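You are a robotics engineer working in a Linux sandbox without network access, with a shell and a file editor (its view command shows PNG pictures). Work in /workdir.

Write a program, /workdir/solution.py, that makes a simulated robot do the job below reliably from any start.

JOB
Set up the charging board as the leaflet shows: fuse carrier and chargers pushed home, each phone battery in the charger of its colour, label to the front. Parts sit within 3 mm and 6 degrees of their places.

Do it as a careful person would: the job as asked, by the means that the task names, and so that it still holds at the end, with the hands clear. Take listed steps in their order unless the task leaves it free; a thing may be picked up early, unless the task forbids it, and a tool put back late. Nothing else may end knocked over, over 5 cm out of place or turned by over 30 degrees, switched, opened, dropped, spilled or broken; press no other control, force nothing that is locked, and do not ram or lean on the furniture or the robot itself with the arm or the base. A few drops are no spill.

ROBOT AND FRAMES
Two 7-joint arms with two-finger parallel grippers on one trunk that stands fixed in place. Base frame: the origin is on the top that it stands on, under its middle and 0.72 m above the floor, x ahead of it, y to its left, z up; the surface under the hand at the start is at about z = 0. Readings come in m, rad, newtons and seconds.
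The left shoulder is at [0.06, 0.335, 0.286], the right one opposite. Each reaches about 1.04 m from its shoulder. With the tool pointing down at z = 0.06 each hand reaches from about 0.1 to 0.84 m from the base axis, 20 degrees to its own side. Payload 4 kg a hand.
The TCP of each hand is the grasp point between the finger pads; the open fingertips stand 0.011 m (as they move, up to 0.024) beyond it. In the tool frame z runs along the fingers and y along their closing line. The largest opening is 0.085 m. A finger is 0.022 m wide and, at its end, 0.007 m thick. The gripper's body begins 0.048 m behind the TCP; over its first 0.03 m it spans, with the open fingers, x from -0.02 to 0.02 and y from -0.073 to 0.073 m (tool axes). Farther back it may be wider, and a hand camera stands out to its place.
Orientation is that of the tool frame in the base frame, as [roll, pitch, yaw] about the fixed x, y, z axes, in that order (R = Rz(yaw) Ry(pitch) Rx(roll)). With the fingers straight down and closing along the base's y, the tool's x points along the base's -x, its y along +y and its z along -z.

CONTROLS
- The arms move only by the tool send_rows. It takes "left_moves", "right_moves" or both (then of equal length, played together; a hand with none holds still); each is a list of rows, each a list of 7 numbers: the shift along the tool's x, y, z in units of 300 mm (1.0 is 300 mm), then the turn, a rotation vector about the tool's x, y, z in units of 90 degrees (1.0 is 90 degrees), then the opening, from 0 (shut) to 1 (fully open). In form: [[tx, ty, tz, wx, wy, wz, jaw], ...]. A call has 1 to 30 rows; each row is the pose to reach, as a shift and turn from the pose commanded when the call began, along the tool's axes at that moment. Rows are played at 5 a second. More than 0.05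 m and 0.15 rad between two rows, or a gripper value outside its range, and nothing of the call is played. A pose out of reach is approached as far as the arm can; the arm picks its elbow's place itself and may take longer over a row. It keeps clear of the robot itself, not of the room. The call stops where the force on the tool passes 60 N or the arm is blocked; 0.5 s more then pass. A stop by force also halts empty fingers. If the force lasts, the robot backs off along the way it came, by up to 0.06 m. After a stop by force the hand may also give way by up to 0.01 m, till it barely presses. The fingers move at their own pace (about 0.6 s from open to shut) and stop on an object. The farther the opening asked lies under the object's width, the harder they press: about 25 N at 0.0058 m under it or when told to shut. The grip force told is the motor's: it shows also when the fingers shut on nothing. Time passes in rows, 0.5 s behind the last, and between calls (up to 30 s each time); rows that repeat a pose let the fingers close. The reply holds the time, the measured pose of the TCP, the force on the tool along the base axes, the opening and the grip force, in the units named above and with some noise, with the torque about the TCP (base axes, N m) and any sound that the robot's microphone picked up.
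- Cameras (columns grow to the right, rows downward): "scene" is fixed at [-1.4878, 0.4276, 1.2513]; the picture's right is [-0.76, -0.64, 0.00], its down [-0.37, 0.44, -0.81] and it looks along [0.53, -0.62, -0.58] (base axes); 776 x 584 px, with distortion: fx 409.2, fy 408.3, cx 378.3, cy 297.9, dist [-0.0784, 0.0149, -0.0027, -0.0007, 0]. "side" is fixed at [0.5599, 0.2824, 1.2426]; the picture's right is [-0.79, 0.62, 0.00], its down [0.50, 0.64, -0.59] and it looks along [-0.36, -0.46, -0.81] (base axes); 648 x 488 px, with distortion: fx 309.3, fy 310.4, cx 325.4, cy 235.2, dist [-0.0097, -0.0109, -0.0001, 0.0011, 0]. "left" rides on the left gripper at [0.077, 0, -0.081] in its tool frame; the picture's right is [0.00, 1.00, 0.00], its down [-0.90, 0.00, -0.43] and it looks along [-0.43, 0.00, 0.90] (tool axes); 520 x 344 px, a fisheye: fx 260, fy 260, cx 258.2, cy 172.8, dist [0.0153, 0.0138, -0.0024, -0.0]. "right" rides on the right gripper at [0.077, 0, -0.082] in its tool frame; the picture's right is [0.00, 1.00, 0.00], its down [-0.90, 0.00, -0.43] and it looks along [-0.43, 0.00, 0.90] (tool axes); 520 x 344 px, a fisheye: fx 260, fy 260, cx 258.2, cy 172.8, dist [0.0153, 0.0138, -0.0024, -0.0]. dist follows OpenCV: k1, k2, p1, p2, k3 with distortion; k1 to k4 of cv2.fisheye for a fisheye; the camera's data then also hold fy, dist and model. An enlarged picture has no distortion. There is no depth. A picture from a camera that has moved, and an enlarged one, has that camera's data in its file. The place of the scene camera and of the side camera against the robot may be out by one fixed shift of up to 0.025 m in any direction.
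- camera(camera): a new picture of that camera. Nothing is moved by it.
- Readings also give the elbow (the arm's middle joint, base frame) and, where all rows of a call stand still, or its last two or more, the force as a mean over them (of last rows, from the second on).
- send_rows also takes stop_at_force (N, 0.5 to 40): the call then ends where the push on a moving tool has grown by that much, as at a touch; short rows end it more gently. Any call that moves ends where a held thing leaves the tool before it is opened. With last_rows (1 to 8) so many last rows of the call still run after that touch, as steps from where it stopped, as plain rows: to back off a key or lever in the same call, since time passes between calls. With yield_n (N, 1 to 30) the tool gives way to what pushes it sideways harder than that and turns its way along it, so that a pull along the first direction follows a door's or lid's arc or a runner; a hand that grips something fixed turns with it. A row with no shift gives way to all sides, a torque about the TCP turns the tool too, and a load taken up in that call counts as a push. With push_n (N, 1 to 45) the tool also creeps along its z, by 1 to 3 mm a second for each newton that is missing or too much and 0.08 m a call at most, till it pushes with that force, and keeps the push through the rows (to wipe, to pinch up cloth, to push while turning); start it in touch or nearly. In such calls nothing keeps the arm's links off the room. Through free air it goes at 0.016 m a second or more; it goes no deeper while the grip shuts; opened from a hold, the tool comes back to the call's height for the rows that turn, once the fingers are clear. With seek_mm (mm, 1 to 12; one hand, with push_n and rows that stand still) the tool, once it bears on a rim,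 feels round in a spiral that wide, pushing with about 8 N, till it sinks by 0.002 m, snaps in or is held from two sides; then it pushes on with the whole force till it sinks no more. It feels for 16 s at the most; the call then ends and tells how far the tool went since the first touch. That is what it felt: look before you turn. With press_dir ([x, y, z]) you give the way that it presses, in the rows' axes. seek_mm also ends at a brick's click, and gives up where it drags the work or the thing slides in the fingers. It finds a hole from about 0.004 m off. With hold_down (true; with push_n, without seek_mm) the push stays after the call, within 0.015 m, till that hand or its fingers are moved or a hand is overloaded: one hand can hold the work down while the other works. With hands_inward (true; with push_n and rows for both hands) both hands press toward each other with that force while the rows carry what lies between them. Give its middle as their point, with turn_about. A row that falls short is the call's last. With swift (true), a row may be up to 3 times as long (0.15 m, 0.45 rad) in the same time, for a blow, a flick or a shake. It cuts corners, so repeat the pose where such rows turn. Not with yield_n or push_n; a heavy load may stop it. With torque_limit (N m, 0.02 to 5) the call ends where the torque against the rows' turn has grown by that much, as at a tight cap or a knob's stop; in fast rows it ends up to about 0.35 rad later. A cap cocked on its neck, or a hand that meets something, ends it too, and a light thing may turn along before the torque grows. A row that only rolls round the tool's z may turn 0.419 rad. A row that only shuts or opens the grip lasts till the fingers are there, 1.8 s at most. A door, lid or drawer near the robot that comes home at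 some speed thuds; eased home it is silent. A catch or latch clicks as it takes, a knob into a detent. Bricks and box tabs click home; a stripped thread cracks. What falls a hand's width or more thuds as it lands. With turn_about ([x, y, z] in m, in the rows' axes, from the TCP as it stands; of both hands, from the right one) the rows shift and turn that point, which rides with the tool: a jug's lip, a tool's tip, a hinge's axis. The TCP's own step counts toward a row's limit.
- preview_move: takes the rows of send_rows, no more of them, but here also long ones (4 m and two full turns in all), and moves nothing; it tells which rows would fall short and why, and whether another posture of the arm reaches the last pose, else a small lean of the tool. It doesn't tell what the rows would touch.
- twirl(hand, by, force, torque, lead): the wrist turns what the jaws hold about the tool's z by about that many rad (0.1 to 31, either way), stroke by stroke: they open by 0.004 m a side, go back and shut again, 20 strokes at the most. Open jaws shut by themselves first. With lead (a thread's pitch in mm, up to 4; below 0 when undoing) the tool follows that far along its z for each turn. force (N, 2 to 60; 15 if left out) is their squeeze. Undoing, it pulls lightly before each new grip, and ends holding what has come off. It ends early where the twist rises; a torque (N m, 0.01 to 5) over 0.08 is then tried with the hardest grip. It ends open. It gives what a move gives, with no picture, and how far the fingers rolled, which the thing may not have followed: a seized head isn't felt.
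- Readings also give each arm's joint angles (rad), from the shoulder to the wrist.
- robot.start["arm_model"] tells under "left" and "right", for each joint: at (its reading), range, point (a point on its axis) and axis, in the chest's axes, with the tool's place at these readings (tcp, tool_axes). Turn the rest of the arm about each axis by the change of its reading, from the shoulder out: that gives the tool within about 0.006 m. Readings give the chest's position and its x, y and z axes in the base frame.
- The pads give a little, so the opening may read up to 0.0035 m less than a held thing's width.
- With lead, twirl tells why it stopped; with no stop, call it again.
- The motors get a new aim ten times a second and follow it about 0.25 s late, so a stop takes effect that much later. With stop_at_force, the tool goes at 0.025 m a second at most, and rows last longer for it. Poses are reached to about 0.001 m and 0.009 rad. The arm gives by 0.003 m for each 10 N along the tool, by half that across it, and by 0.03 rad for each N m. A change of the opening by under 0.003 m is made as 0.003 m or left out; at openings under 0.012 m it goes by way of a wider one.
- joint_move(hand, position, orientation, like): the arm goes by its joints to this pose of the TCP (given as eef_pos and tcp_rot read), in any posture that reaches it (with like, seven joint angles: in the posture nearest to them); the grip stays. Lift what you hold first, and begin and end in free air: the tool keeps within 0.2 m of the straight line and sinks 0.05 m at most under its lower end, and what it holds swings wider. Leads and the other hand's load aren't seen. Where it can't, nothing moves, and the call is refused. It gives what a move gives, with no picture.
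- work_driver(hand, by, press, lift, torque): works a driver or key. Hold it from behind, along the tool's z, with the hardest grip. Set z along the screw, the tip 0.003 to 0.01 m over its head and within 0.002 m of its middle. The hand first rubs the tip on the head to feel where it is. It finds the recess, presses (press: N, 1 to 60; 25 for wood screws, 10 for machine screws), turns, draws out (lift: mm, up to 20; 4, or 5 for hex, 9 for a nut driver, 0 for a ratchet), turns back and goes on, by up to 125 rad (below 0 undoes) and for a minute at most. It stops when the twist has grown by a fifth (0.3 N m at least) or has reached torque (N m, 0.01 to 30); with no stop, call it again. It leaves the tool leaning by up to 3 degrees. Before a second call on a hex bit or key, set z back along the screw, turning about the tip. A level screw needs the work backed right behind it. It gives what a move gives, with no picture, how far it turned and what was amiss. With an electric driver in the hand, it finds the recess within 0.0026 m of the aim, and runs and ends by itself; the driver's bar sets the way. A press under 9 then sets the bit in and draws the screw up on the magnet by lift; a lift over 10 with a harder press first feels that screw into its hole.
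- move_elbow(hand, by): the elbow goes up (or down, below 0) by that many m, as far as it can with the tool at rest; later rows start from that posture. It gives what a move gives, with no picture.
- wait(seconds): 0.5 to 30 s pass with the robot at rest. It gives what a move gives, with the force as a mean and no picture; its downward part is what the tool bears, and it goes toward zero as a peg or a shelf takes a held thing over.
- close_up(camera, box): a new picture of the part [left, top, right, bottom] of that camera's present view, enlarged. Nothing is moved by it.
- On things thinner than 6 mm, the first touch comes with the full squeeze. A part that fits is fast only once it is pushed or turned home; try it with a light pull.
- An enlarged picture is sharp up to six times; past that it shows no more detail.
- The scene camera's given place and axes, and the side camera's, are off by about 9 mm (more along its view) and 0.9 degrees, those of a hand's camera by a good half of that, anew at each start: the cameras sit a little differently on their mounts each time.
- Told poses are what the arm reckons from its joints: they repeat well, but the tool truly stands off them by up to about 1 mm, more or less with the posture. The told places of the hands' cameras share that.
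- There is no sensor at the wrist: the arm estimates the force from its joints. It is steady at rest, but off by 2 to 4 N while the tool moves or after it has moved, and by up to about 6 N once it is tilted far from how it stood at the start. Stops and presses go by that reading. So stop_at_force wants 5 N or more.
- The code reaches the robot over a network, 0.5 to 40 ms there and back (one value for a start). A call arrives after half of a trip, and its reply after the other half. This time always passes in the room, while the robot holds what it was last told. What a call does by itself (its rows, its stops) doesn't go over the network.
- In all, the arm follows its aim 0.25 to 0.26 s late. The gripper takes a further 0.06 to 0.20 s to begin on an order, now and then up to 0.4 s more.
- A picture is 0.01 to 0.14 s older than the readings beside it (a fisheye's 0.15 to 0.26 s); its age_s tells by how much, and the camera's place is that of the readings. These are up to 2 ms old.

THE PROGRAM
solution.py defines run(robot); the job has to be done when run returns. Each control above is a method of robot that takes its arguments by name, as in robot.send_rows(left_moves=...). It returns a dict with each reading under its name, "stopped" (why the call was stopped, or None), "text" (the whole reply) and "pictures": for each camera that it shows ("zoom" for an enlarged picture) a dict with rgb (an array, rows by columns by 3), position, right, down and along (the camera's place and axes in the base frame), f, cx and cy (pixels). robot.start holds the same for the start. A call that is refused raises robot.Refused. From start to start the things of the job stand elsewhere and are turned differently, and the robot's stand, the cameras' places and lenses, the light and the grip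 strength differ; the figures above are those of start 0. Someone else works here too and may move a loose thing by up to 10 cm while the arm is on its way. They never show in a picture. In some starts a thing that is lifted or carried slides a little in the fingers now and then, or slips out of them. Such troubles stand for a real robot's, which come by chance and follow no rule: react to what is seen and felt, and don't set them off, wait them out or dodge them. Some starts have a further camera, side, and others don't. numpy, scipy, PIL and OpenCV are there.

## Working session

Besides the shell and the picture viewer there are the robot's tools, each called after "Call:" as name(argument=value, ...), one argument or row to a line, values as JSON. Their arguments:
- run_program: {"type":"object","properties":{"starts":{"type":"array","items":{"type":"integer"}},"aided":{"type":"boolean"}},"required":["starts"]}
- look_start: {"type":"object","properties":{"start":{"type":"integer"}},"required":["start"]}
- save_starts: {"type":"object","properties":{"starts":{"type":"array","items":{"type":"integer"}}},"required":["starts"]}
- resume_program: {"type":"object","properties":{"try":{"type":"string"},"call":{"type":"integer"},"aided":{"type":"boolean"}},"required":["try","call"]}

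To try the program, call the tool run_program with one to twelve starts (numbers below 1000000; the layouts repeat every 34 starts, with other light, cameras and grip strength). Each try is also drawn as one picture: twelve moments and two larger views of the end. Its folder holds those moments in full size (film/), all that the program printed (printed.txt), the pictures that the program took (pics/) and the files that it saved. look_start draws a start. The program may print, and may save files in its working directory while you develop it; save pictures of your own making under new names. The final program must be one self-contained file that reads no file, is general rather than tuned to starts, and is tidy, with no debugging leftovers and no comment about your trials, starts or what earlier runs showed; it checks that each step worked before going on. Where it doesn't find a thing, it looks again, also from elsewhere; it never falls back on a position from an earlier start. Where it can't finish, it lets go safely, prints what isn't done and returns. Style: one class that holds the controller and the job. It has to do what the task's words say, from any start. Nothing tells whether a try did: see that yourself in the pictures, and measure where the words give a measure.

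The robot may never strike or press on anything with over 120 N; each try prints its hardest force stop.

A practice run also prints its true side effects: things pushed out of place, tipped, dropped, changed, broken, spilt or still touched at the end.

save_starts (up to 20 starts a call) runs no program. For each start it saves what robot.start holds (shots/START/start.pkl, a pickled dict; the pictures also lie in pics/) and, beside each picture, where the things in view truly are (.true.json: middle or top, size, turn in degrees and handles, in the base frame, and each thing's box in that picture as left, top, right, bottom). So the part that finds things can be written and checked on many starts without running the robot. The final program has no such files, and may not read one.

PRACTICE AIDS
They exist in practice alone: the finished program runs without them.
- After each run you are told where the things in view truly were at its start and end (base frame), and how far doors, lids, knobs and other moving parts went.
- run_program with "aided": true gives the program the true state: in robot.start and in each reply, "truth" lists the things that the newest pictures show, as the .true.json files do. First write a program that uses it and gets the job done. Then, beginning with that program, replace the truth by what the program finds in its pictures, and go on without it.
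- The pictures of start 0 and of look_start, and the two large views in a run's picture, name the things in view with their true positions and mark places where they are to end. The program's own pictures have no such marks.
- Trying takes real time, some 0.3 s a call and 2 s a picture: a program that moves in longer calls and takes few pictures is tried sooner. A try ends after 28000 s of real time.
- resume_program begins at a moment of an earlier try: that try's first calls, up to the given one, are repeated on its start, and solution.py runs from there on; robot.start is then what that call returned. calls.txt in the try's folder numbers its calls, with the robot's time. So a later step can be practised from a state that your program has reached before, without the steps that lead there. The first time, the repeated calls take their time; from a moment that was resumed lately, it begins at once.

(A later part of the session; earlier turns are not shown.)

```bash
cd /workdir; cat > lst2.py <<'E'
import json,glob,sys,os
def load(s):
    d={}
    for f in glob.glob(f'shots/{s}/pics/*.true.json'):
        for t in json.load(open(f))['things']:
            d[t['name']]=t
    return d
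b=load(0)
for s in sorted(map(int,os.listdir('shots'))):
    d=load(s)
    o=[]
    for k,t in sorted(d.items()):
        if k not in b:
            continue
        if k=='fuse carrier' or t['centre']!=b[k]['centre'] or t['yaw']!=b[k]['yaw'] or t['size']!=b[k]['size']:
            o.append('%s %s y%s t%s'%(k.replace('charging ','').replace('phone ',''),t['centre'],t['yaw'],t['tilt']))
    print(s,' | '.join(o), [k for k in b if k not in d and 'jar' not in k])
E
python3 lst2.py
python3 -c "
from PIL import Image
W=Image.new('RGB',(520*4,344*4))
for n,i in enumerate([8,12,15,19,20,24,28,33]):
    for j,c in enumerate(['right','left']):
        W.paste(Image.open(f'shots/{i}/pics/000_{c}.png'),((n%2)*1040+j*520,(n//2)*344))
W.save('/tmp/m.png')
"
```

```text
0 fuse carrier [0.459, -0.344, 0.02] y-173.0 t90 []
1 leaflet [0.674, -0.041, 0.133] y-90.0 t0 | fuse carrier [0.462, -0.358, 0.02] y-22.0 t90 []
2 leaflet [0.674, -0.067, 0.133] y-89.0 t0 | fuse carrier [0.44, -0.36, 0.03] y-90.0 t0 []
3 leaflet [0.672, -0.035, 0.133] y-89.0 t0 | fuse carrier [0.467, -0.358, 0.02] y-22.0 t90 []
4 fuse carrier [0.457, -0.378, 0.02] y-152.0 t90 []
5 leaflet [0.668, -0.039, 0.133] y-88.0 t0 | fuse carrier [0.44, -0.36, 0.03] y-90.0 t0 | yellow charger [0.316, 0.035, 0.044] y-84.0 t0 []
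6 leaflet [0.678, -0.081, 0.133] y-90.0 t0 | fuse carrier [0.419, -0.346, 0.02] y131.0 t90 | yellow charger [0.312, 0.047, 0.043] y22.0 t3 []
7 fuse carrier [0.44, -0.36, 0.03] y-90.0 t0 | yellow charger [0.335, 0.044, 0.043] y142.0 t14 []
8 leaflet [0.669, -0.042, 0.133] y-89.0 t0 | fuse carrier [0.44, -0.36, 0.03] y-90.0 t0 []
9 leaflet [0.667, -0.034, 0.133] y-89.0 t0 | fuse carrier [0.44, -0.36, 0.03] y-90.0 t0 []
10 leaflet [0.669, -0.054, 0.133] y-89.0 t0 | fuse carrier [0.409, -0.363, 0.02] y48.0 t90 []
11 leaflet [0.674, -0.037, 0.133] y-89.0 t0 | fuse carrier [0.418, -0.356, 0.02] y151.0 t90 []
12 fuse carrier [0.425, -0.377, 0.02] y81.0 t90 []
13 fuse carrier [0.461, -0.368, 0.02] y163.0 t90 | yellow charger [0.322, 0.04, 0.044] y138.0 t0 []
14 fuse carrier [0.433, -0.347, 0.02] y-89.0 t90 []
15 fuse carrier [0.427, -0.374, 0.02] y-129.0 t90 | yellow charger [0.31, 0.033, 0.044] y145.0 t0 []
16 fuse carrier [0.466, -0.36, 0.02] y-87.0 t90 []
17 leaflet [0.664, -0.062, 0.133] y-90.0 t0 | fuse carrier [0.44, -0.36, 0.03] y-90.0 t0 []
18 leaflet [0.674, -0.032, 0.133] y-89.0 t0 | fuse carrier [0.466, -0.36, 0.02] y92.0 t90 []
19 leaflet [0.675, -0.057, 0.133] y-91.0 t0 | fuse carrier [0.44, -0.36, 0.03] y-90.0 t0 | yellow charger [0.308, 0.031, 0.043] y-53.0 t10 []
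20 fuse carrier [0.44, -0.36, 0.03] y-90.0 t0 []
21 fuse carrier [0.44, -0.36, 0.03] y-90.0 t0 []
22 fuse carrier [0.44, -0.36, 0.03] y-90.0 t0 []
23 fuse carrier [0.44, -0.36, 0.03] y-90.0 t0 []
24 fuse carrier [0.44, -0.36, 0.03] y-90.0 t0 []
25 fuse carrier [0.44, -0.36, 0.03] y-90.0 t0 []
26 fuse carrier [0.44, -0.36, 0.03] y-90.0 t0 []
27 fuse carrier [0.44, -0.36, 0.03] y-90.0 t0 []
28 fuse carrier [0.44, -0.36, 0.03] y-90.0 t0 ['glue tube']
29 fuse carrier [0.44, -0.36, 0.03] y-90.0 t0 []
30 fuse carrier [0.44, -0.36, 0.03] y-90.0 t0 []
31 fuse carrier [0.44, -0.36, 0.03] y-90.0 t0 []
32 fuse carrier [0.44, -0.36, 0.03] y-90.0 t0 []
33 fuse carrier [0.44, -0.36, 0.03] y-90.0 t0 []
34 fuse carrier [0.459, -0.344, 0.02] y-173.0 t90 []
35 leaflet [0.674, -0.041, 0.133] y-90.0 t0 | fuse carrier [0.462, -0.358, 0.02] y-22.0 t90 []
36 leaflet [0.674, -0.067, 0.133] y-89.0 t0 | fuse carrier [0.44, -0.36, 0.03] y-90.0 t0 []
39 leaflet [0.668, -0.039, 0.133] y-88.0 t0 | fuse carrier [0.44, -0.36, 0.03] y-90.0 t0 | yellow charger [0.316, 0.035, 0.044] y-84.0 t0 []
40 leaflet [0.678, -0.081, 0.133] y-90.0 t0 | fuse carrier [0.419, -0.347, 0.02] y131.0 t90 | yellow charger [0.312, 0.047, 0.043] y22.0 t3 []
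41 fuse carrier [0.44, -0.36, 0.03] y-90.0 t0 | yellow charger [0.335, 0.044, 0.043] y142.0 t14 []
```

View /tmp/m.png

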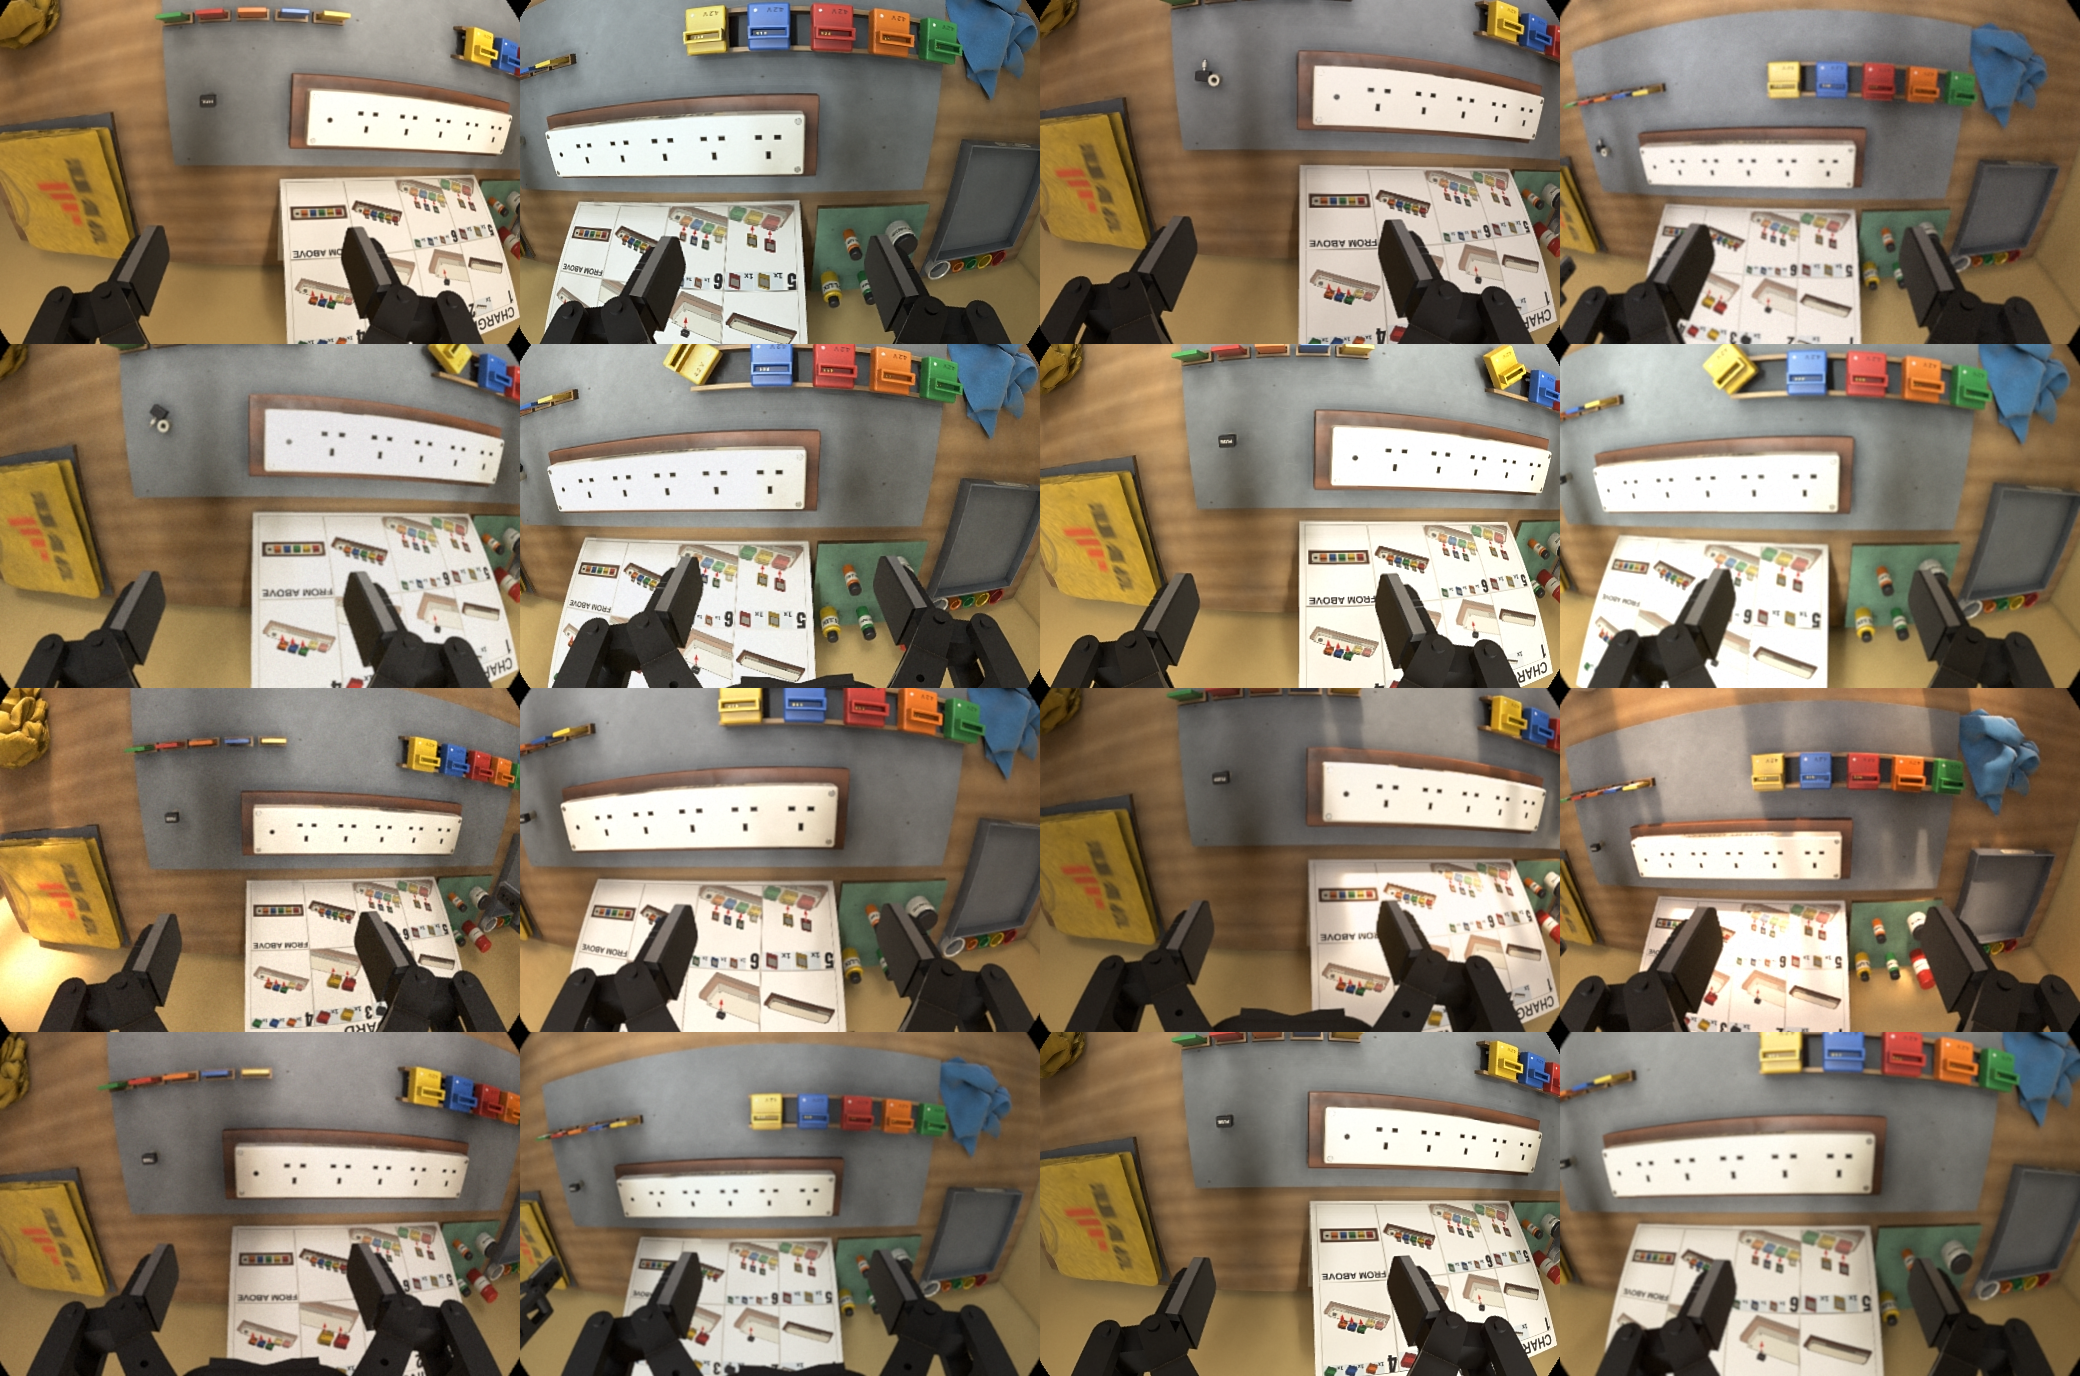

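Call:
look_start(
  start=7,
)

```text
clock: 0.0
left_eef_pos: [0.4401, 0.1337, 0.32]
left_tcp_rot: [3.141, 0.002, 3.141]
left_force: [0.0, 0.0, 0.0]
left_wrist_torque: [0.0, 0.0, 0.0]
left_grip_width: 0.0851
left_grip_force: 0.1
left_joint angles: [-0.044, 0.379, -0.759, 1.456, 0.262, 1.408, 2.421]
left_elbow: [0.211, 0.3439, 0.678]
right_eef_pos: [0.3964, -0.233, 0.3605]
right_tcp_rot: [3.141, 0.002, 3.141]
right_force: [0.0, 0.0, 0.0]
right_wrist_torque: [0.0, 0.0, 0.0]
right_grip_width: 0.0851
right_grip_force: 0.0
right_joint angles: [-0.737, 0.311, -1.346, 1.567, 0.305, 1.506, 2.524]
right_elbow: [0.1441, -0.4199, 0.688]
chest position: [0.0, 0.0, 0.2857]
chest axes: [[1.0, -0.0004, 0.0], [0.0004, 1.0, 0.0], [0.0, 0.0, 1.0]]
pictures: runs/004_start7/pics/000_scene.png, runs/004_start7/pics/000_right.png, runs/004_start7/pics/000_left.png, runs/004_start7/pics/000_side.png
```

```bash
cd /workdir; mkdir -p dev; cat > dev/base.py <<'E'
import numpy as np, pickle, cv2
from scipy.spatial.transform import Rotation as Rot
DOWN=np.array([[-1.,0,0],[0,1,0],[0,0,-1]])
def rz(a): return Rot.from_euler('z',a).as_matrix()
def ry(a): return Rot.from_euler('y',a).as_matrix()
def rx(a): return Rot.from_euler('x',a).as_matrix()
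class B:
    def __init__(s,robot):
        s.r=robot; s.last=robot.start; s.cmd={}; s.jaw={}; s.n=0
        for h in('left','right'):
            s.cmd[h]=s.pose(h); s.jaw[h]=min(1,s.last[h+'_grip_width']/0.085)
    def pose(s,h):
        return np.array(s.last[h+'_eef_pos'],float),Rot.from_euler('xyz',s.last[h+'_tcp_rot']).as_matrix()
    def go(s,h,p=None,R=None,jaw=None,step=0.045,hold=0,**kw):
        p0,R0=s.cmd[h]
        p=p0 if p is None else np.array(p,float); R=R0 if R is None else R
        jaw=s.jaw[h] if jaw is None else jaw
        rv=Rot.from_matrix(R0.T@R).as_rotvec(); d=R0.T@(p-p0)
        n=int(max(1,np.ceil(np.linalg.norm(d)/step),np.ceil(np.linalg.norm(rv)/0.14)))
        if n+hold>30:
            s.go(h,(p+p0)/2,R0@Rot.from_rotvec(rv/2).as_matrix(),jaw,step,**kw)
            return s.go(h,p,R,jaw,step,hold,**kw)
        rows=[list(d*(i+1)/n/0.3)+list(rv*(i+1)/n/(np.pi/2))+[jaw] for i in range(n)]
        rows+= [rows[-1]]*hold
        rows=[[float(v) for v in r] for r in rows]
        s.last=s.r.send_rows(**{h+'_moves':rows},**kw)
        s.cmd[h]=(p,R); s.jaw[h]=jaw
        if s.last['stopped'] or 'push_n' in kw:
            s.cmd[h]=s.pose(h)
        print('go',h,np.round(p,4),'->',s.last[h+'_eef_pos'],s.last[h+'_tcp_rot'],'F',s.last[h+'_force'],'w',s.last[h+'_grip_width'],s.last['stopped'],list(s.last.get('pictures',{})))
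        return s.last
    def snap(s,cam,name,box=None):
        r=s.r.camera(camera=cam) if box is None else s.r.close_up(camera=cam,box=box)
        p=r['pictures'][cam if box is None else 'zoom']
        pickle.dump(r,open(name+'.pkl','wb'))
        cv2.imwrite(name+'.png',p['rgb'][:,:,::-1])
        return p
E
cat dev/base.py > solution.py; cat >> solution.py <<'E'
def run(robot):
    b=B(robot)
    r=b.go('left',[0.35,0.25,0.30],DOWN)
    print(r['text']); print(r.keys())
    b.go('right',[0.42,-0.04,0.30],DOWN)
    b.go('right',[0.44,-0.04,0.30],ry(-0.5)@DOWN)
    b.snap('right','leaf')
    b.go('right',[0.44,-0.04,0.34],rz(np.pi/2)@DOWN)
    b.snap('right','leaf1')
    b.go('right',[0.50,-0.04,0.16],ry(-0.7)@DOWN)
    b.snap('right','leaf2')
    b.go('right',[0.47,-0.04,0.24],ry(-0.7)@DOWN)
    p=b.snap('right','leaf3')
    b.snap('right','leaf3a',[100,0,260,110])
    b.snap('right','leaf3b',[260,0,420,110])
    b.snap('right','leaf3c',[100,100,260,210])
    p=b.snap('right','leaf3d',[260,100,420,210])
    print({k:(v if k!='rgb' else v.shape) for k,v in p.items()})
    b.go('right',[0.44,-0.36,0.20],DOWN)
    b.go('right',[0.44,-0.36,0.09],DOWN)
    b.snap('right','fuse')
    b.snap('right','fusez',[200,100,320,220])
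    b.go('right',[0.30,-0.30,0.13],DOWN)
    b.snap('right','bat')
    b.snap('right','batz',[160,100,360,240])
    b.go('left',[0.32,0.08,0.14],DOWN)
    b.snap('left','chg')
    b.snap('left','chgz',[160,80,360,220])
E
```

```text
(no output)
```

View /workdir/runs/004_start7/pics/000_left.png

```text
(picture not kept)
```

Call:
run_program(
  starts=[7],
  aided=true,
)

```text
start 7: the program ran to its end; ended at 20 s after 24 calls; force stops 0; side effects: none; picture: runs/005_start7/film.png
truly, at the start (base frame, m): red phone battery middle [0.322, -0.351, 0.039], turned -90.0 degrees; yellow phone battery middle [0.322, -0.195, 0.039], turned -90.0 degrees; green phone battery middle [0.322, -0.403, 0.039], turned -90.0 degrees; blue phone battery middle [0.322, -0.247, 0.039], turned -90.0 degrees; orange phone battery middle [0.322, -0.299, 0.039], turned -90.0 degrees; fuse carrier middle [0.44, -0.36, 0.03], turned -90.0 degrees; red charger middle [0.322, 0.195, 0.044], turned -90.0 degrees; yellow charger middle [0.335, 0.044, 0.043], turned 142.0 degrees; green charger middle [0.322, 0.335, 0.044], turned -90.0 degrees; blue charger middle [0.322, 0.125, 0.044], turned -90.0 degrees; orange charger middle [0.322, 0.265, 0.044], turned -90.0 degrees; charging strip middle [0.458, -0.03, 0.037], turned -90.0 degrees; glue tube middle [0.63, 0.25, 0.042], turned -90.0 degrees; grey work mat middle [0.38, -0.03, 0.019], turned -90.0 degrees; charging leaflet middle [0.675, -0.03, 0.133], turned -90.0 degrees; paste jar middle [0.63, 0.34, 0.036], turned -90.0 degrees
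truly, at the end (base frame, m): red phone battery middle [0.322, -0.351, 0.039], turned -90.0 degrees; yellow phone battery middle [0.322, -0.195, 0.039], turned -90.0 degrees; green phone battery middle [0.322, -0.403, 0.039], turned -90.0 degrees; blue phone battery middle [0.322, -0.247, 0.039], turned -90.0 degrees; orange phone battery middle [0.322, -0.299, 0.039], turned -90.0 degrees; fuse carrier middle [0.44, -0.36, 0.03], turned -90.0 degrees; red charger middle [0.322, 0.195, 0.044], turned -90.0 degrees; yellow charger middle [0.335, 0.044, 0.043], turned 142.0 degrees; green charger middle [0.322, 0.335, 0.044], turned -90.0 degrees; blue charger middle [0.322, 0.125, 0.044], turned -90.0 degrees; orange charger middle [0.322, 0.265, 0.044], turned -90.0 degrees; grey work mat middle [0.38, -0.03, 0.019], turned -90.0 degrees; charging strip middle [0.458, -0.03, 0.037], turned -90.0 degrees; charging leaflet middle [0.675, -0.03, 0.133], turned -90.0 degrees; glue tube middle [0.63, 0.25, 0.042], turned -90.0 degrees; blue cloth middle [0.273, 0.469, 0.021], its own corners [[0.346, 0.557, 0.001], [0.238, 0.537, 0.001], [0.216, 0.378, 0.001], [0.391, 0.474, 0.015]], 22% lying open
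1.4
left_eef_pos: [0.3497, 0.2503, 0.2999]
left_tcp_rot: [-3.14, 0.003, 3.141]
left_force: [-0.4, -0.3, -1.0]
left_wrist_torque: [0.17, -0.17, -0.03]
left_grip_width: 0.0851
left_grip_force: 0.1
left_joint angles: [-0.454, 0.026, -0.724, 1.866, 0.017, 1.251, 2.864]
left_elbow: [0.0629, 0.339, 0.7072]
right_eef_pos: [0.3964, -0.233, 0.3604]
right_tcp_rot: [3.141, 0.002, 3.141]
right_force: [-0.1, 0.2, 0.3]
right_wrist_torque: [-0.04, -0.05, 0.09]
right_grip_width: 0.0851
right_grip_force: 0.1
right_joint angles: [-0.738, 0.311, -1.346, 1.567, 0.304, 1.504, 2.524]
right_elbow: [0.1441, -0.4199, 0.688]
left joints allow a turn about the tool's z of: [0.175, -5.934]
chest position: [0.0, 0.0, 0.2857]
chest axes: [[1.0, 0.0, 0.0], [0.0, 1.0, 0.0], [0.0, 0.0, 1.0]]
dict_keys(['stopped', 'text', 'clock', 'left_eef_pos', 'left_tcp_rot', 'left_force', 'left_wrist_torque', 'left_grip_width', 'left_grip_force', 'left_joint angles', 'left_elbow', 'right_eef_pos', 'right_tcp_rot', 'right_force', 'right_wrist_torque', 'right_grip_width', 'right_grip_force', 'right_joint angles', 'right_elbow', "left joints allow a turn about the tool's z of", 'chest position', 'chest axes', 'truth', 'pictures'])
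go right [ 0.42 -0.04  0.3 ] -> [0.4205, -0.0408, 0.3005] [3.141, 0.002, 3.141] F [2.9, 0.1, 1.8] w 0.0851 None []
go right [ 0.44 -0.04  0.3 ] -> [0.44, -0.0414, 0.3003] [-3.138, 0.501, -3.14] F [-0.4, -1.5, 0.5] w 0.0851 None []
go right [ 0.44 -0.04  0.34] -> [0.4396, -0.0394, 0.3363] [-3.113, 0.031, -1.684] F [1.6, -0.8, 1.6] w 0.0851 None []
go right [ 0.5  -0.04  0.16] -> [0.5047, -0.0414, 0.1585] [3.094, 0.728, 3.004] F [-1.4, -1.1, 3.3] w 0.0851 None []
go right [ 0.47 -0.04  0.24] -> [0.4727, -0.0406, 0.2378] [3.096, 0.728, 2.999] F [-0.6, -1.4, 0.3] w 0.0851 None []
{'position': array([ 0.362 , -0.0283,  0.2469]), 'right': array([0.1113, 0.9932, 0.0334]), 'down': array([ 0.382 , -0.0739,  0.9212]), 'along': array([ 0.9174, -0.0898, -0.3876]), 'f': 717.5, 'cx': -5.1, 'cy': 318.7, 'age_s': 0.17, 'rgb': (520, 520, 3)}
go right [ 0.44 -0.36  0.2 ] -> [0.4073, -0.3541, 0.1868] [3.108, 0.028, 3.026] F [0.1, 0.3, 2.7] w 0.0851 None []
go right [ 0.44 -0.36  0.09] -> [0.4109, -0.3504, 0.0766] [3.112, 0.028, 3.027] F [-0.5, -0.2, 1.4] w 0.0851 None []
go right [ 0.3  -0.3   0.13] -> [0.2774, -0.2775, 0.1147] [3.112, 0.031, 3.026] F [0.1, -0.7, 1.3] w 0.0851 None []
go left [0.32 0.08 0.14] -> [0.3193, 0.0789, 0.1404] [3.138, -0.002, -3.142] F [-0.8, 0.6, -0.5] w 0.0851 None []
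```

```bash
cd /workdir/runs/005_start7; ls . pics film; cat calls.txt | head -30; python3 -c "
from PIL import Image
W=Image.new('RGB',(1560,1400))
W.paste(Image.open('leaf.png').rotate(180),(0,0))
W.paste(Image.open('leaf2.png').rotate(180),(520,0))
W.paste(Image.open('leaf3.png').rotate(180),(1040,0))
W.paste(Image.open('leaf3d.png').rotate(180),(0,350))
W.paste(Image.open('leaf3c.png').rotate(180),(520,350))
W.paste(Image.open('leaf3b.png').rotate(180),(0,870))
W.paste(Image.open('leaf3a.png').rotate(180),(520,870))
W.paste(Image.open('leaf1.png'),(1040,350))
W.save('/tmp/m.png')
"
```

```text
.:
bat.pkl
bat.png
batz.pkl
batz.png
calls.txt
chg.pkl
chg.png
chgz.pkl
chgz.png
film
film.png
fuse.pkl
fuse.png
fusez.pkl
fusez.png
leaf.pkl
leaf.png
leaf1.pkl
leaf1.png
leaf2.pkl
leaf2.png
leaf3.pkl
leaf3.png
leaf3a.pkl
leaf3a.png
leaf3b.pkl
leaf3b.png
leaf3c.pkl
leaf3c.png
leaf3d.pkl
leaf3d.png
pics
printed.txt
solution.py

film:
00_0s.png
01_0s.png
02_5s.png
03_5s.png
04_5s.png
05_12s.png
06_12s.png
07_18s.png
08_18s.png
09_18s.png
10_20s.png
11_20s.png

pics:
000_left.json
000_left.png
000_right.json
000_right.png
000_scene.json
000_scene.png
000_side.json
000_side.png
005_right.json
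005_right.png
007_right.json
007_right.png
010_right.json
010_right.png
012_right.json
012_right.png
013_zoom.json
013_zoom.png
014_zoom.json
014_zoom.png
015_zoom.json
015_zoom.png
016_zoom.json
016_zoom.png
019_right.json
019_right.png
020_zoom.json
020_zoom.png
023_right.json
023_right.png
024_zoom.json
024_zoom.png
026_left.json
026_left.png
027_zoom.json
027_zoom.png
1 1.4 s send_rows
2 3.6 s send_rows
3 5.0 s send_rows
4 5.0 s camera
5 8.8 s send_rows
6 8.9 s camera
7 12.0 s send_rows
8 12.0 s camera
9 12.9 s send_rows
10 12.9 s camera
11 12.9 s close_up
12 13.0 s close_up
13 13.0 s close_up
14 13.0 s close_up
15 15.4 s send_rows
16 16.5 s send_rows
17 16.5 s camera
18 16.5 s close_up
19 18.0 s send_rows
20 18.0 s camera
21 18.0 s close_up
22 19.7 s send_rows
23 19.8 s camera
24 19.8 s close_up
```

View /tmp/m.png

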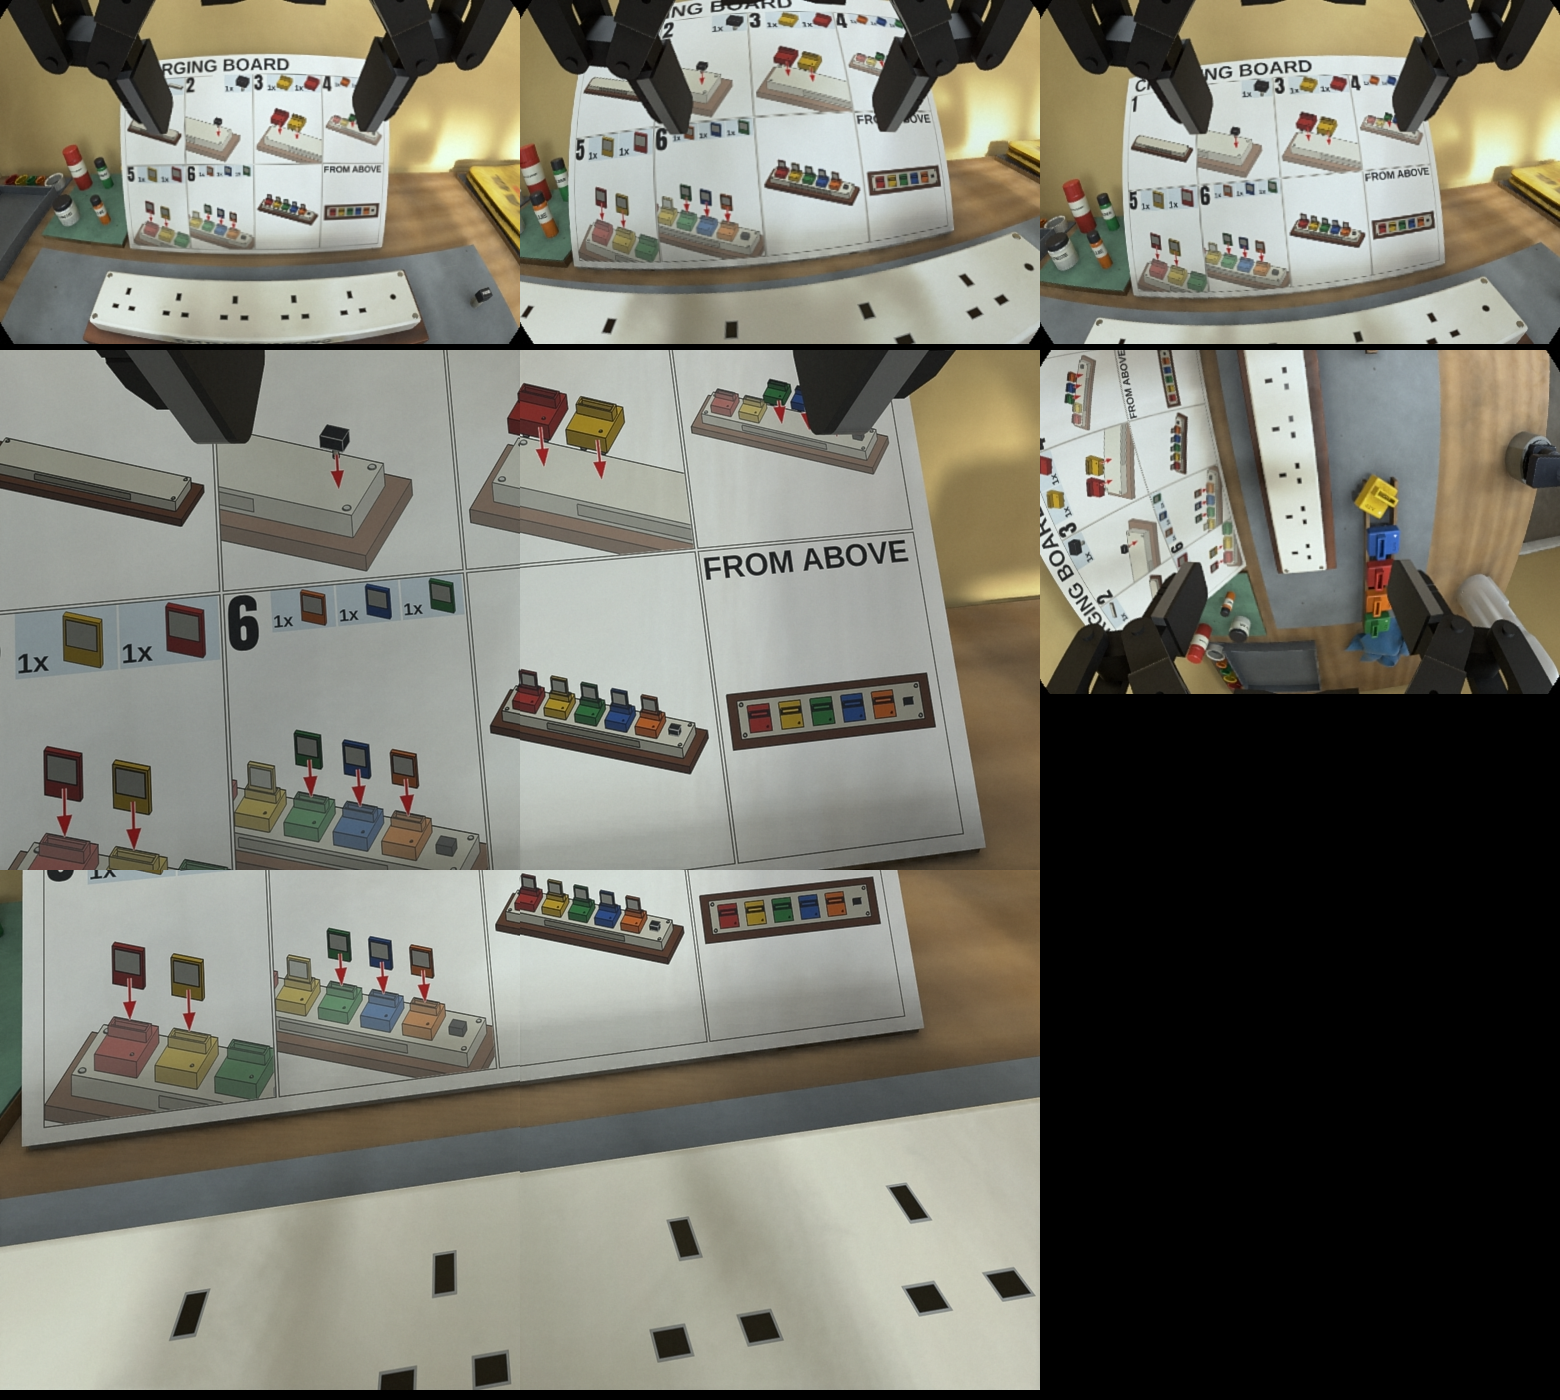

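View /workdir/runs/005_start7/film.png

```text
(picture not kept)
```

```bash
cd /workdir/runs/005_start7; python3 -c "
from PIL import Image
W=Image.new('RGB',(1560,870))
for i,n in enumerate(['fuse','bat','chg']):
    W.paste(Image.open(n+'.png').rotate(180),(520*i,0))
    W.paste(Image.open(n+'z.png').rotate(180),(520*i,350))
W.save('/tmp/m.png')
"; cat pics/027_zoom.json; cat pics/026_left.json; head -c 600 printed.txt
```

```text
{"position": [0.2424, 0.0793, 0.2217], "right": [-0.0, 1.0, 0.0021], "down": [0.9036, -0.0009, 0.4283], "along": [0.4283, 0.0018, -0.9036], "f": 616.7, "cx": 254.7, "cy": 321.1, "age_s": 0.222}{"position": [0.2424, 0.0793, 0.2217], "right": [-0.0, 1.0, 0.0022], "down": [0.9037, -0.0009, 0.4282], "along": [0.4282, 0.002, -0.9037], "f": 260.0, "cx": 258.2, "cy": 172.8, "fy": 260.0, "dist": [0.0153, 0.0138, -0.0024, -0.0], "model": "fisheye", "age_s": 0.212}go left [0.35 0.25 0.3 ] -> [0.3497, 0.2503, 0.2999] [-3.14, 0.003, 3.141] F [-0.4, -0.3, -1.0] w 0.0851 None []
clock: 1.4
left_eef_pos: [0.3497, 0.2503, 0.2999]
left_tcp_rot: [-3.14, 0.003, 3.141]
left_force: [-0.4, -0.3, -1.0]
left_wrist_torque: [0.17, -0.17, -0.03]
left_grip_width: 0.0851
left_grip_force: 0.1
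left_joint angles: [-0.454, 0.026, -0.724, 1.866, 0.017, 1.251, 2.864]
left_elbow: [0.0629, 0.339, 0.7072]
right_eef_pos: [0.3964, -0.233, 0.3604]
right_tcp_rot: [3.141, 0.002, 3.141]
right_force: [-0.1, 0.2, 0.3]
right_wrist_torque: [-0.04, -0.05, 0.09]
right_grip_width: 0.0851
right
```

View /tmp/m.png

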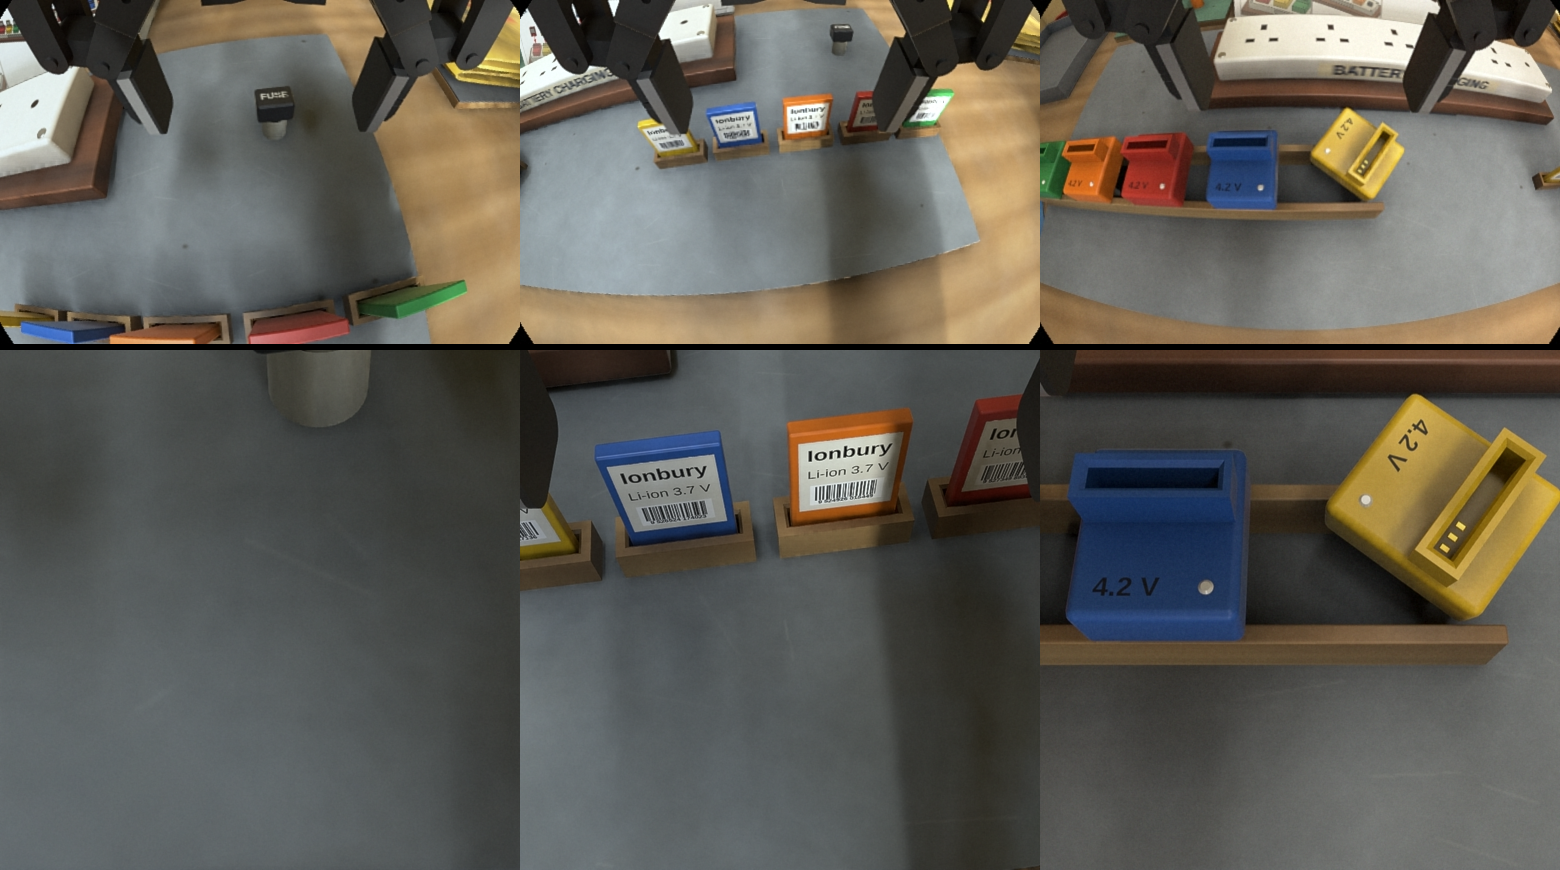

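```bash
cd /workdir; cat > dev/base.py <<'E'
import numpy as np, pickle, cv2
from scipy.spatial.transform import Rotation as Rot
DOWN=np.array([[-1.,0,0],[0,1,0],[0,0,-1]])
def rz(a): return Rot.from_euler('z',a).as_matrix()
def ry(a): return Rot.from_euler('y',a).as_matrix()
def rx(a): return Rot.from_euler('x',a).as_matrix()
class B:
    def __init__(s,robot):
        s.r=robot; s.last=robot.start; s.jaw={}; s.n=0; s.mount={}; s.lens={}
        for h in('left','right'):
            s.jaw[h]=min(1,s.last[h+'_grip_width']/0.085)
            if h in s.last['pictures']: p=s.last['pictures'][h]
            else:
                s.last=robot.camera(camera=h); p=s.last['pictures'][h]
            t,R=s.pose(h)
            C=np.array([p['right'],p['down'],p['along']]).T
            s.mount[h]=(R.T@(p['position']-t),R.T@C); s.lens[h]=p
    def pose(s,h):
        return np.array(s.last[h+'_eef_pos'],float),Rot.from_euler('xyz',s.last[h+'_tcp_rot']).as_matrix()
    def show(s,h,tag):
        L=s.last
        print(tag,h,'t',L['clock'],L[h+'_eef_pos'],L[h+'_tcp_rot'],'F',L[h+'_force'],'T',L[h+'_wrist_torque'],'w',L[h+'_grip_width'],L[h+'_grip_force'],'j7',L[h+'_joint angles'][6],L['stopped'])
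        ex=[l for l in L['text'].split('\n') if not l.startswith(('left_','right_','chest','clock','left joints','right joints'))]
        if ex: print('    ',ex)
    def go(s,h,p=None,R=None,jaw=None,step=0.045,hold=0,**kw):
        p0,R0=s.pose(h)
        keep=p is None and R is None
        p=p0 if p is None else np.array(p,float); R=R0 if R is None else R
        jaw=s.jaw[h] if jaw is None else jaw
        rv=Rot.from_matrix(R0.T@R).as_rotvec(); d=R0.T@(p-p0)
        j7=s.last[h+'_joint angles'][6]
        if abs(rv[2])>1.5 and abs(j7-rv[2])>3.0 and abs(j7-rv[2]+np.sign(rv[2])*2*np.pi)<3.0:
            a=np.linalg.norm(rv); rv=rv*(a-2*np.pi)/a
        n=int(max(1,np.ceil(np.linalg.norm(d)/step),np.ceil(np.linalg.norm(rv)/0.14)))
        if n+hold>30:
            s.go(h,(p+p0)/2,R0@Rot.from_rotvec(rv/2).as_matrix(),jaw,step,**kw)
            return s.go(h,p,R,jaw,step,hold,**kw)
        rows=[list(d*(i+1)/n/0.3)+list(rv*(i+1)/n/(np.pi/2))+[jaw] for i in range(n)]
        rows+= [rows[-1]]*hold
        rows=[[float(v) for v in r] for r in rows]
        s.last=s.r.send_rows(**{h+'_moves':rows},**kw)
        s.jaw[h]=jaw
        s.show(h,'go %s'%np.round(p,4))
        return s.last
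    def snap(s,cam,name,box=None):
        r=s.r.camera(camera=cam) if box is None else s.r.close_up(camera=cam,box=[float(b) for b in box])
        s.last=r
        p=r['pictures'][cam if box is None else 'zoom']
        r['hand']=cam
        pickle.dump(r,open(name+'.pkl','wb'))
        return p
    def zoom(s,h,name,P,rad):
        t,R=s.pose(h); ct,cR=s.mount[h]
        q=cR.T@(R.T@(np.array(P)-t)-ct); L=s.lens[h]
        th=np.arctan2(np.hypot(q[0],q[1]),q[2]); u=np.array([L['cx'],L['cy']])+L['f']*th*q[:2]/max(1e-9,np.hypot(q[0],q[1]))
        r=L['f']*rad/np.linalg.norm(q)
        box=[max(0,u[0]-r),max(0,u[1]-r),min(519,u[0]+r),min(343,u[1]+r)]
        return s.snap(h,name,box)
    def view(s,h,P,R,d,off=0.0,**kw):
        ct,cR=s.mount[h]
        q=np.array([0,np.sin(off),np.cos(off)])*d
        s.go(h,np.array(P)-R@(ct+cR@q),R,hold=1,**kw)
E
cat dev/base.py > solution.py; cat >> solution.py <<'E'
def run(robot):
    b=B(robot)
    b.go('left',[0.35,0.30,0.30],DOWN)
    h='right'
    S=np.array([0.458,-0.10,0.062]); k=0
    for yaw,pitch,roll in [(0,0,0),(0,0.4,0),(0,-0.3,0),(-0.8,0,0),(-1.57,0,0),(-1.57,0.4,0),(-1.57,0,0.3),(-2.4,0,0),(-3.1,0,0),(-3.1,0.3,0),(-1.57,0,-0.3),(-0.3,0,0.3),(-0.3,0,-0.3)]:
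        R=rz(yaw)@rx(roll)@ry(pitch)@DOWN
        b.view(h,S,R,0.21,-0.1)
        b.zoom(h,'s%02d'%k,S,0.11); k+=1
    b.snap(h,'sfull')
    b.view(h,[0.458,-0.03,0.062],ry(0.4)@DOWN,0.36,-0.1)
    b.snap(h,'sall',[70,20,450,320])
    b.view(h,[0.458,-0.18,0.062],ry(0.44)@DOWN,0.15,0)
    b.zoom(h,'shole',[0.458,-0.18,0.062],0.04)
    b.go(h,[0.44,-0.36,0.2],DOWN)
    S=np.array([0.45,-0.352,0.022]); k=0
    for yaw,pitch in [(0,0.44),(0,-0.3),(-1.57,-0.3),(-3.1,-0.3),(-1.57,0.2)]:
        b.view(h,S,rz(yaw)@ry(pitch)@DOWN,0.165,0)
        b.zoom(h,'f%02d'%k,S,0.035); k+=1
    b.go(h,[0.33,-0.3,0.2],rz(-1.5)@DOWN)
    S=np.array([0.322,-0.195,0.04]); k=0
    for yaw,pitch in [(0,0.44),(0,-0.3),(-1.0,-0.1),(-3.1,-0.3)]:
        b.view(h,S,rz(yaw)@ry(pitch)@DOWN,0.18,0)
        b.zoom(h,'b%02d'%k,S,0.04); k+=1
    b.go(h,[0.35,-0.33,0.25],rz(-1.5)@DOWN)
    h='left'
    S=np.array([0.322,0.055,0.055]); k=0
    b.go(h,[0.33,0.1,0.25],DOWN)
    for yaw,pitch in [(0,0.44),(0,-0.3),(-1.0,-0.1),(-1.57,-0.3),(-3.1,-0.3),(-4.0,-0.3),(-4.7,-0.5)]:
        b.view(h,S,rz(yaw)@ry(pitch)@DOWN,0.18,0)
        b.zoom(h,'c%02d'%k,S,0.045); k+=1
E
```

```text
(no output)
```

Call:
run_program(
  starts=[0],
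  aided=true,
)

```text
start 0: the program crashed; ended at 3 s after 3 calls; force stops 0; side effects: none; picture: runs/006_start0/film.png
truly, at the start (base frame, m): red phone battery middle [0.322, -0.351, 0.039], turned -90.0 degrees; yellow phone battery middle [0.322, -0.195, 0.039], turned -90.0 degrees; green phone battery middle [0.322, -0.403, 0.039], turned -90.0 degrees; blue phone battery middle [0.322, -0.247, 0.039], turned -90.0 degrees; orange phone battery middle [0.322, -0.299, 0.039], turned -90.0 degrees; fuse carrier middle [0.459, -0.344, 0.02], turned -173.0 degrees; red charger middle [0.322, 0.195, 0.044], turned -90.0 degrees; yellow charger middle [0.322, 0.055, 0.044], turned -90.0 degrees; green charger middle [0.322, 0.335, 0.044], turned -90.0 degrees; blue charger middle [0.322, 0.125, 0.044], turned -90.0 degrees; orange charger middle [0.322, 0.265, 0.044], turned -90.0 degrees; charging strip middle [0.458, -0.03, 0.037], turned -90.0 degrees; glue tube middle [0.63, 0.25, 0.042], turned -90.0 degrees; grey work mat middle [0.38, -0.03, 0.019], turned -90.0 degrees; charging leaflet middle [0.675, -0.03, 0.133], turned -90.0 degrees; paste jar middle [0.63, 0.34, 0.036], turned -90.0 degrees
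truly, at the end (base frame, m): red phone battery middle [0.322, -0.351, 0.039], turned -90.0 degrees; yellow phone battery middle [0.322, -0.195, 0.039], turned -90.0 degrees; green phone battery middle [0.322, -0.403, 0.039], turned -90.0 degrees; blue phone battery middle [0.322, -0.247, 0.039], turned -90.0 degrees; orange phone battery middle [0.322, -0.299, 0.039], turned -90.0 degrees; fuse carrier middle [0.459, -0.344, 0.02], turned -173.0 degrees; red charger middle [0.322, 0.195, 0.044], turned -90.0 degrees; yellow charger middle [0.322, 0.055, 0.044], turned -90.0 degrees; green charger middle [0.322, 0.335, 0.044], turned -90.0 degrees; blue charger middle [0.322, 0.125, 0.044], turned -90.0 degrees; orange charger middle [0.322, 0.265, 0.044], turned -90.0 degrees; charging strip middle [0.458, -0.03, 0.037], turned -90.0 degrees; grey work mat middle [0.38, -0.03, 0.019], turned -90.0 degrees; charging leaflet middle [0.675, -0.03, 0.133], turned -90.0 degrees; blue cloth middle [0.273, 0.469, 0.021], its own corners [[0.346, 0.557, 0.001], [0.238, 0.537, 0.001], [0.216, 0.378, 0.001], [0.391, 0.474, 0.015]], 22% lying open; glue tube middle [0.63, 0.25, 0.042], turned -90.0 degrees
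go [0.35 0.3  0.3 ] left t 1.6 [0.3497, 0.3007, 0.3007] [-3.138, 0.004, 3.14] F [0.0, -2.4, 0.5] T [0.42, -0.03, 0.03] w 0.0851 0.0 j7 3.06 None
go [ 0.4643 -0.1001  0.1785] right t 3.2 [0.4638, -0.1003, 0.1783] [3.141, 0.0, 3.14] F [-0.2, -0.7, 1.5] T [0.16, -0.04, 0.04] w 0.0851 0.0 j7 2.037 None
Traceback (most recent call last):
  File "solution.py", line 70, in run
    b.view(h,S,R,0.21,-0.1)
    ~~~~~~^^^^^^^^^^^^^^^^^
  File "solution.py", line 62, in view
    s.go(h,np.array(P)-R@(ct+cR@q),R,hold=1,**kw)
    ~~~~^^^^^^^^^^^^^^^^^^^^^^^^^^^^^^^^^^^^^^^^^
  File "solution.py", line 26, in go
    p0,R0=s.pose(h)
          ~~~~~~^^^
  File "solution.py", line 19, in pose
    return np.array(s.last[h+'_eef_pos'],float),Rot.from_euler('xyz',s.last[h+'_tcp_rot']).as_matrix()
                    ~~~~~~^^^^^^^^^^^^^^
KeyError: 'right_eef_pos'
```

```bash
cd /workdir; python3 -c "
import pickle; r=pickle.load(open('runs/006_start0/s00.pkl','rb')); print(r.keys(), r['text'])"
python3 - <<'E'
import re
for f in ['dev/base.py','solution.py']:
    s=open(f).read()
    s=s.replace("        s.last=r\n        p=r['pictures']","        r={**s.last,**r}\n        p=r['pictures']")
    s=s.replace("s.last=robot.camera(camera=h); p=s.last['pictures'][h]","p=robot.camera(camera=h)['pictures'][h]")
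    s=s.replace("if h in s.last['pictures']","if h in s.last.get('pictures',{})")
    open(f,'w').write(s)
E
```

```text
dict_keys(['stopped', 'text', '1.50 times; it has an f, cx and cy of its own', 'truth', 'pictures', 'hand']) 1.50 times; it has an f, cx and cy of its own
```

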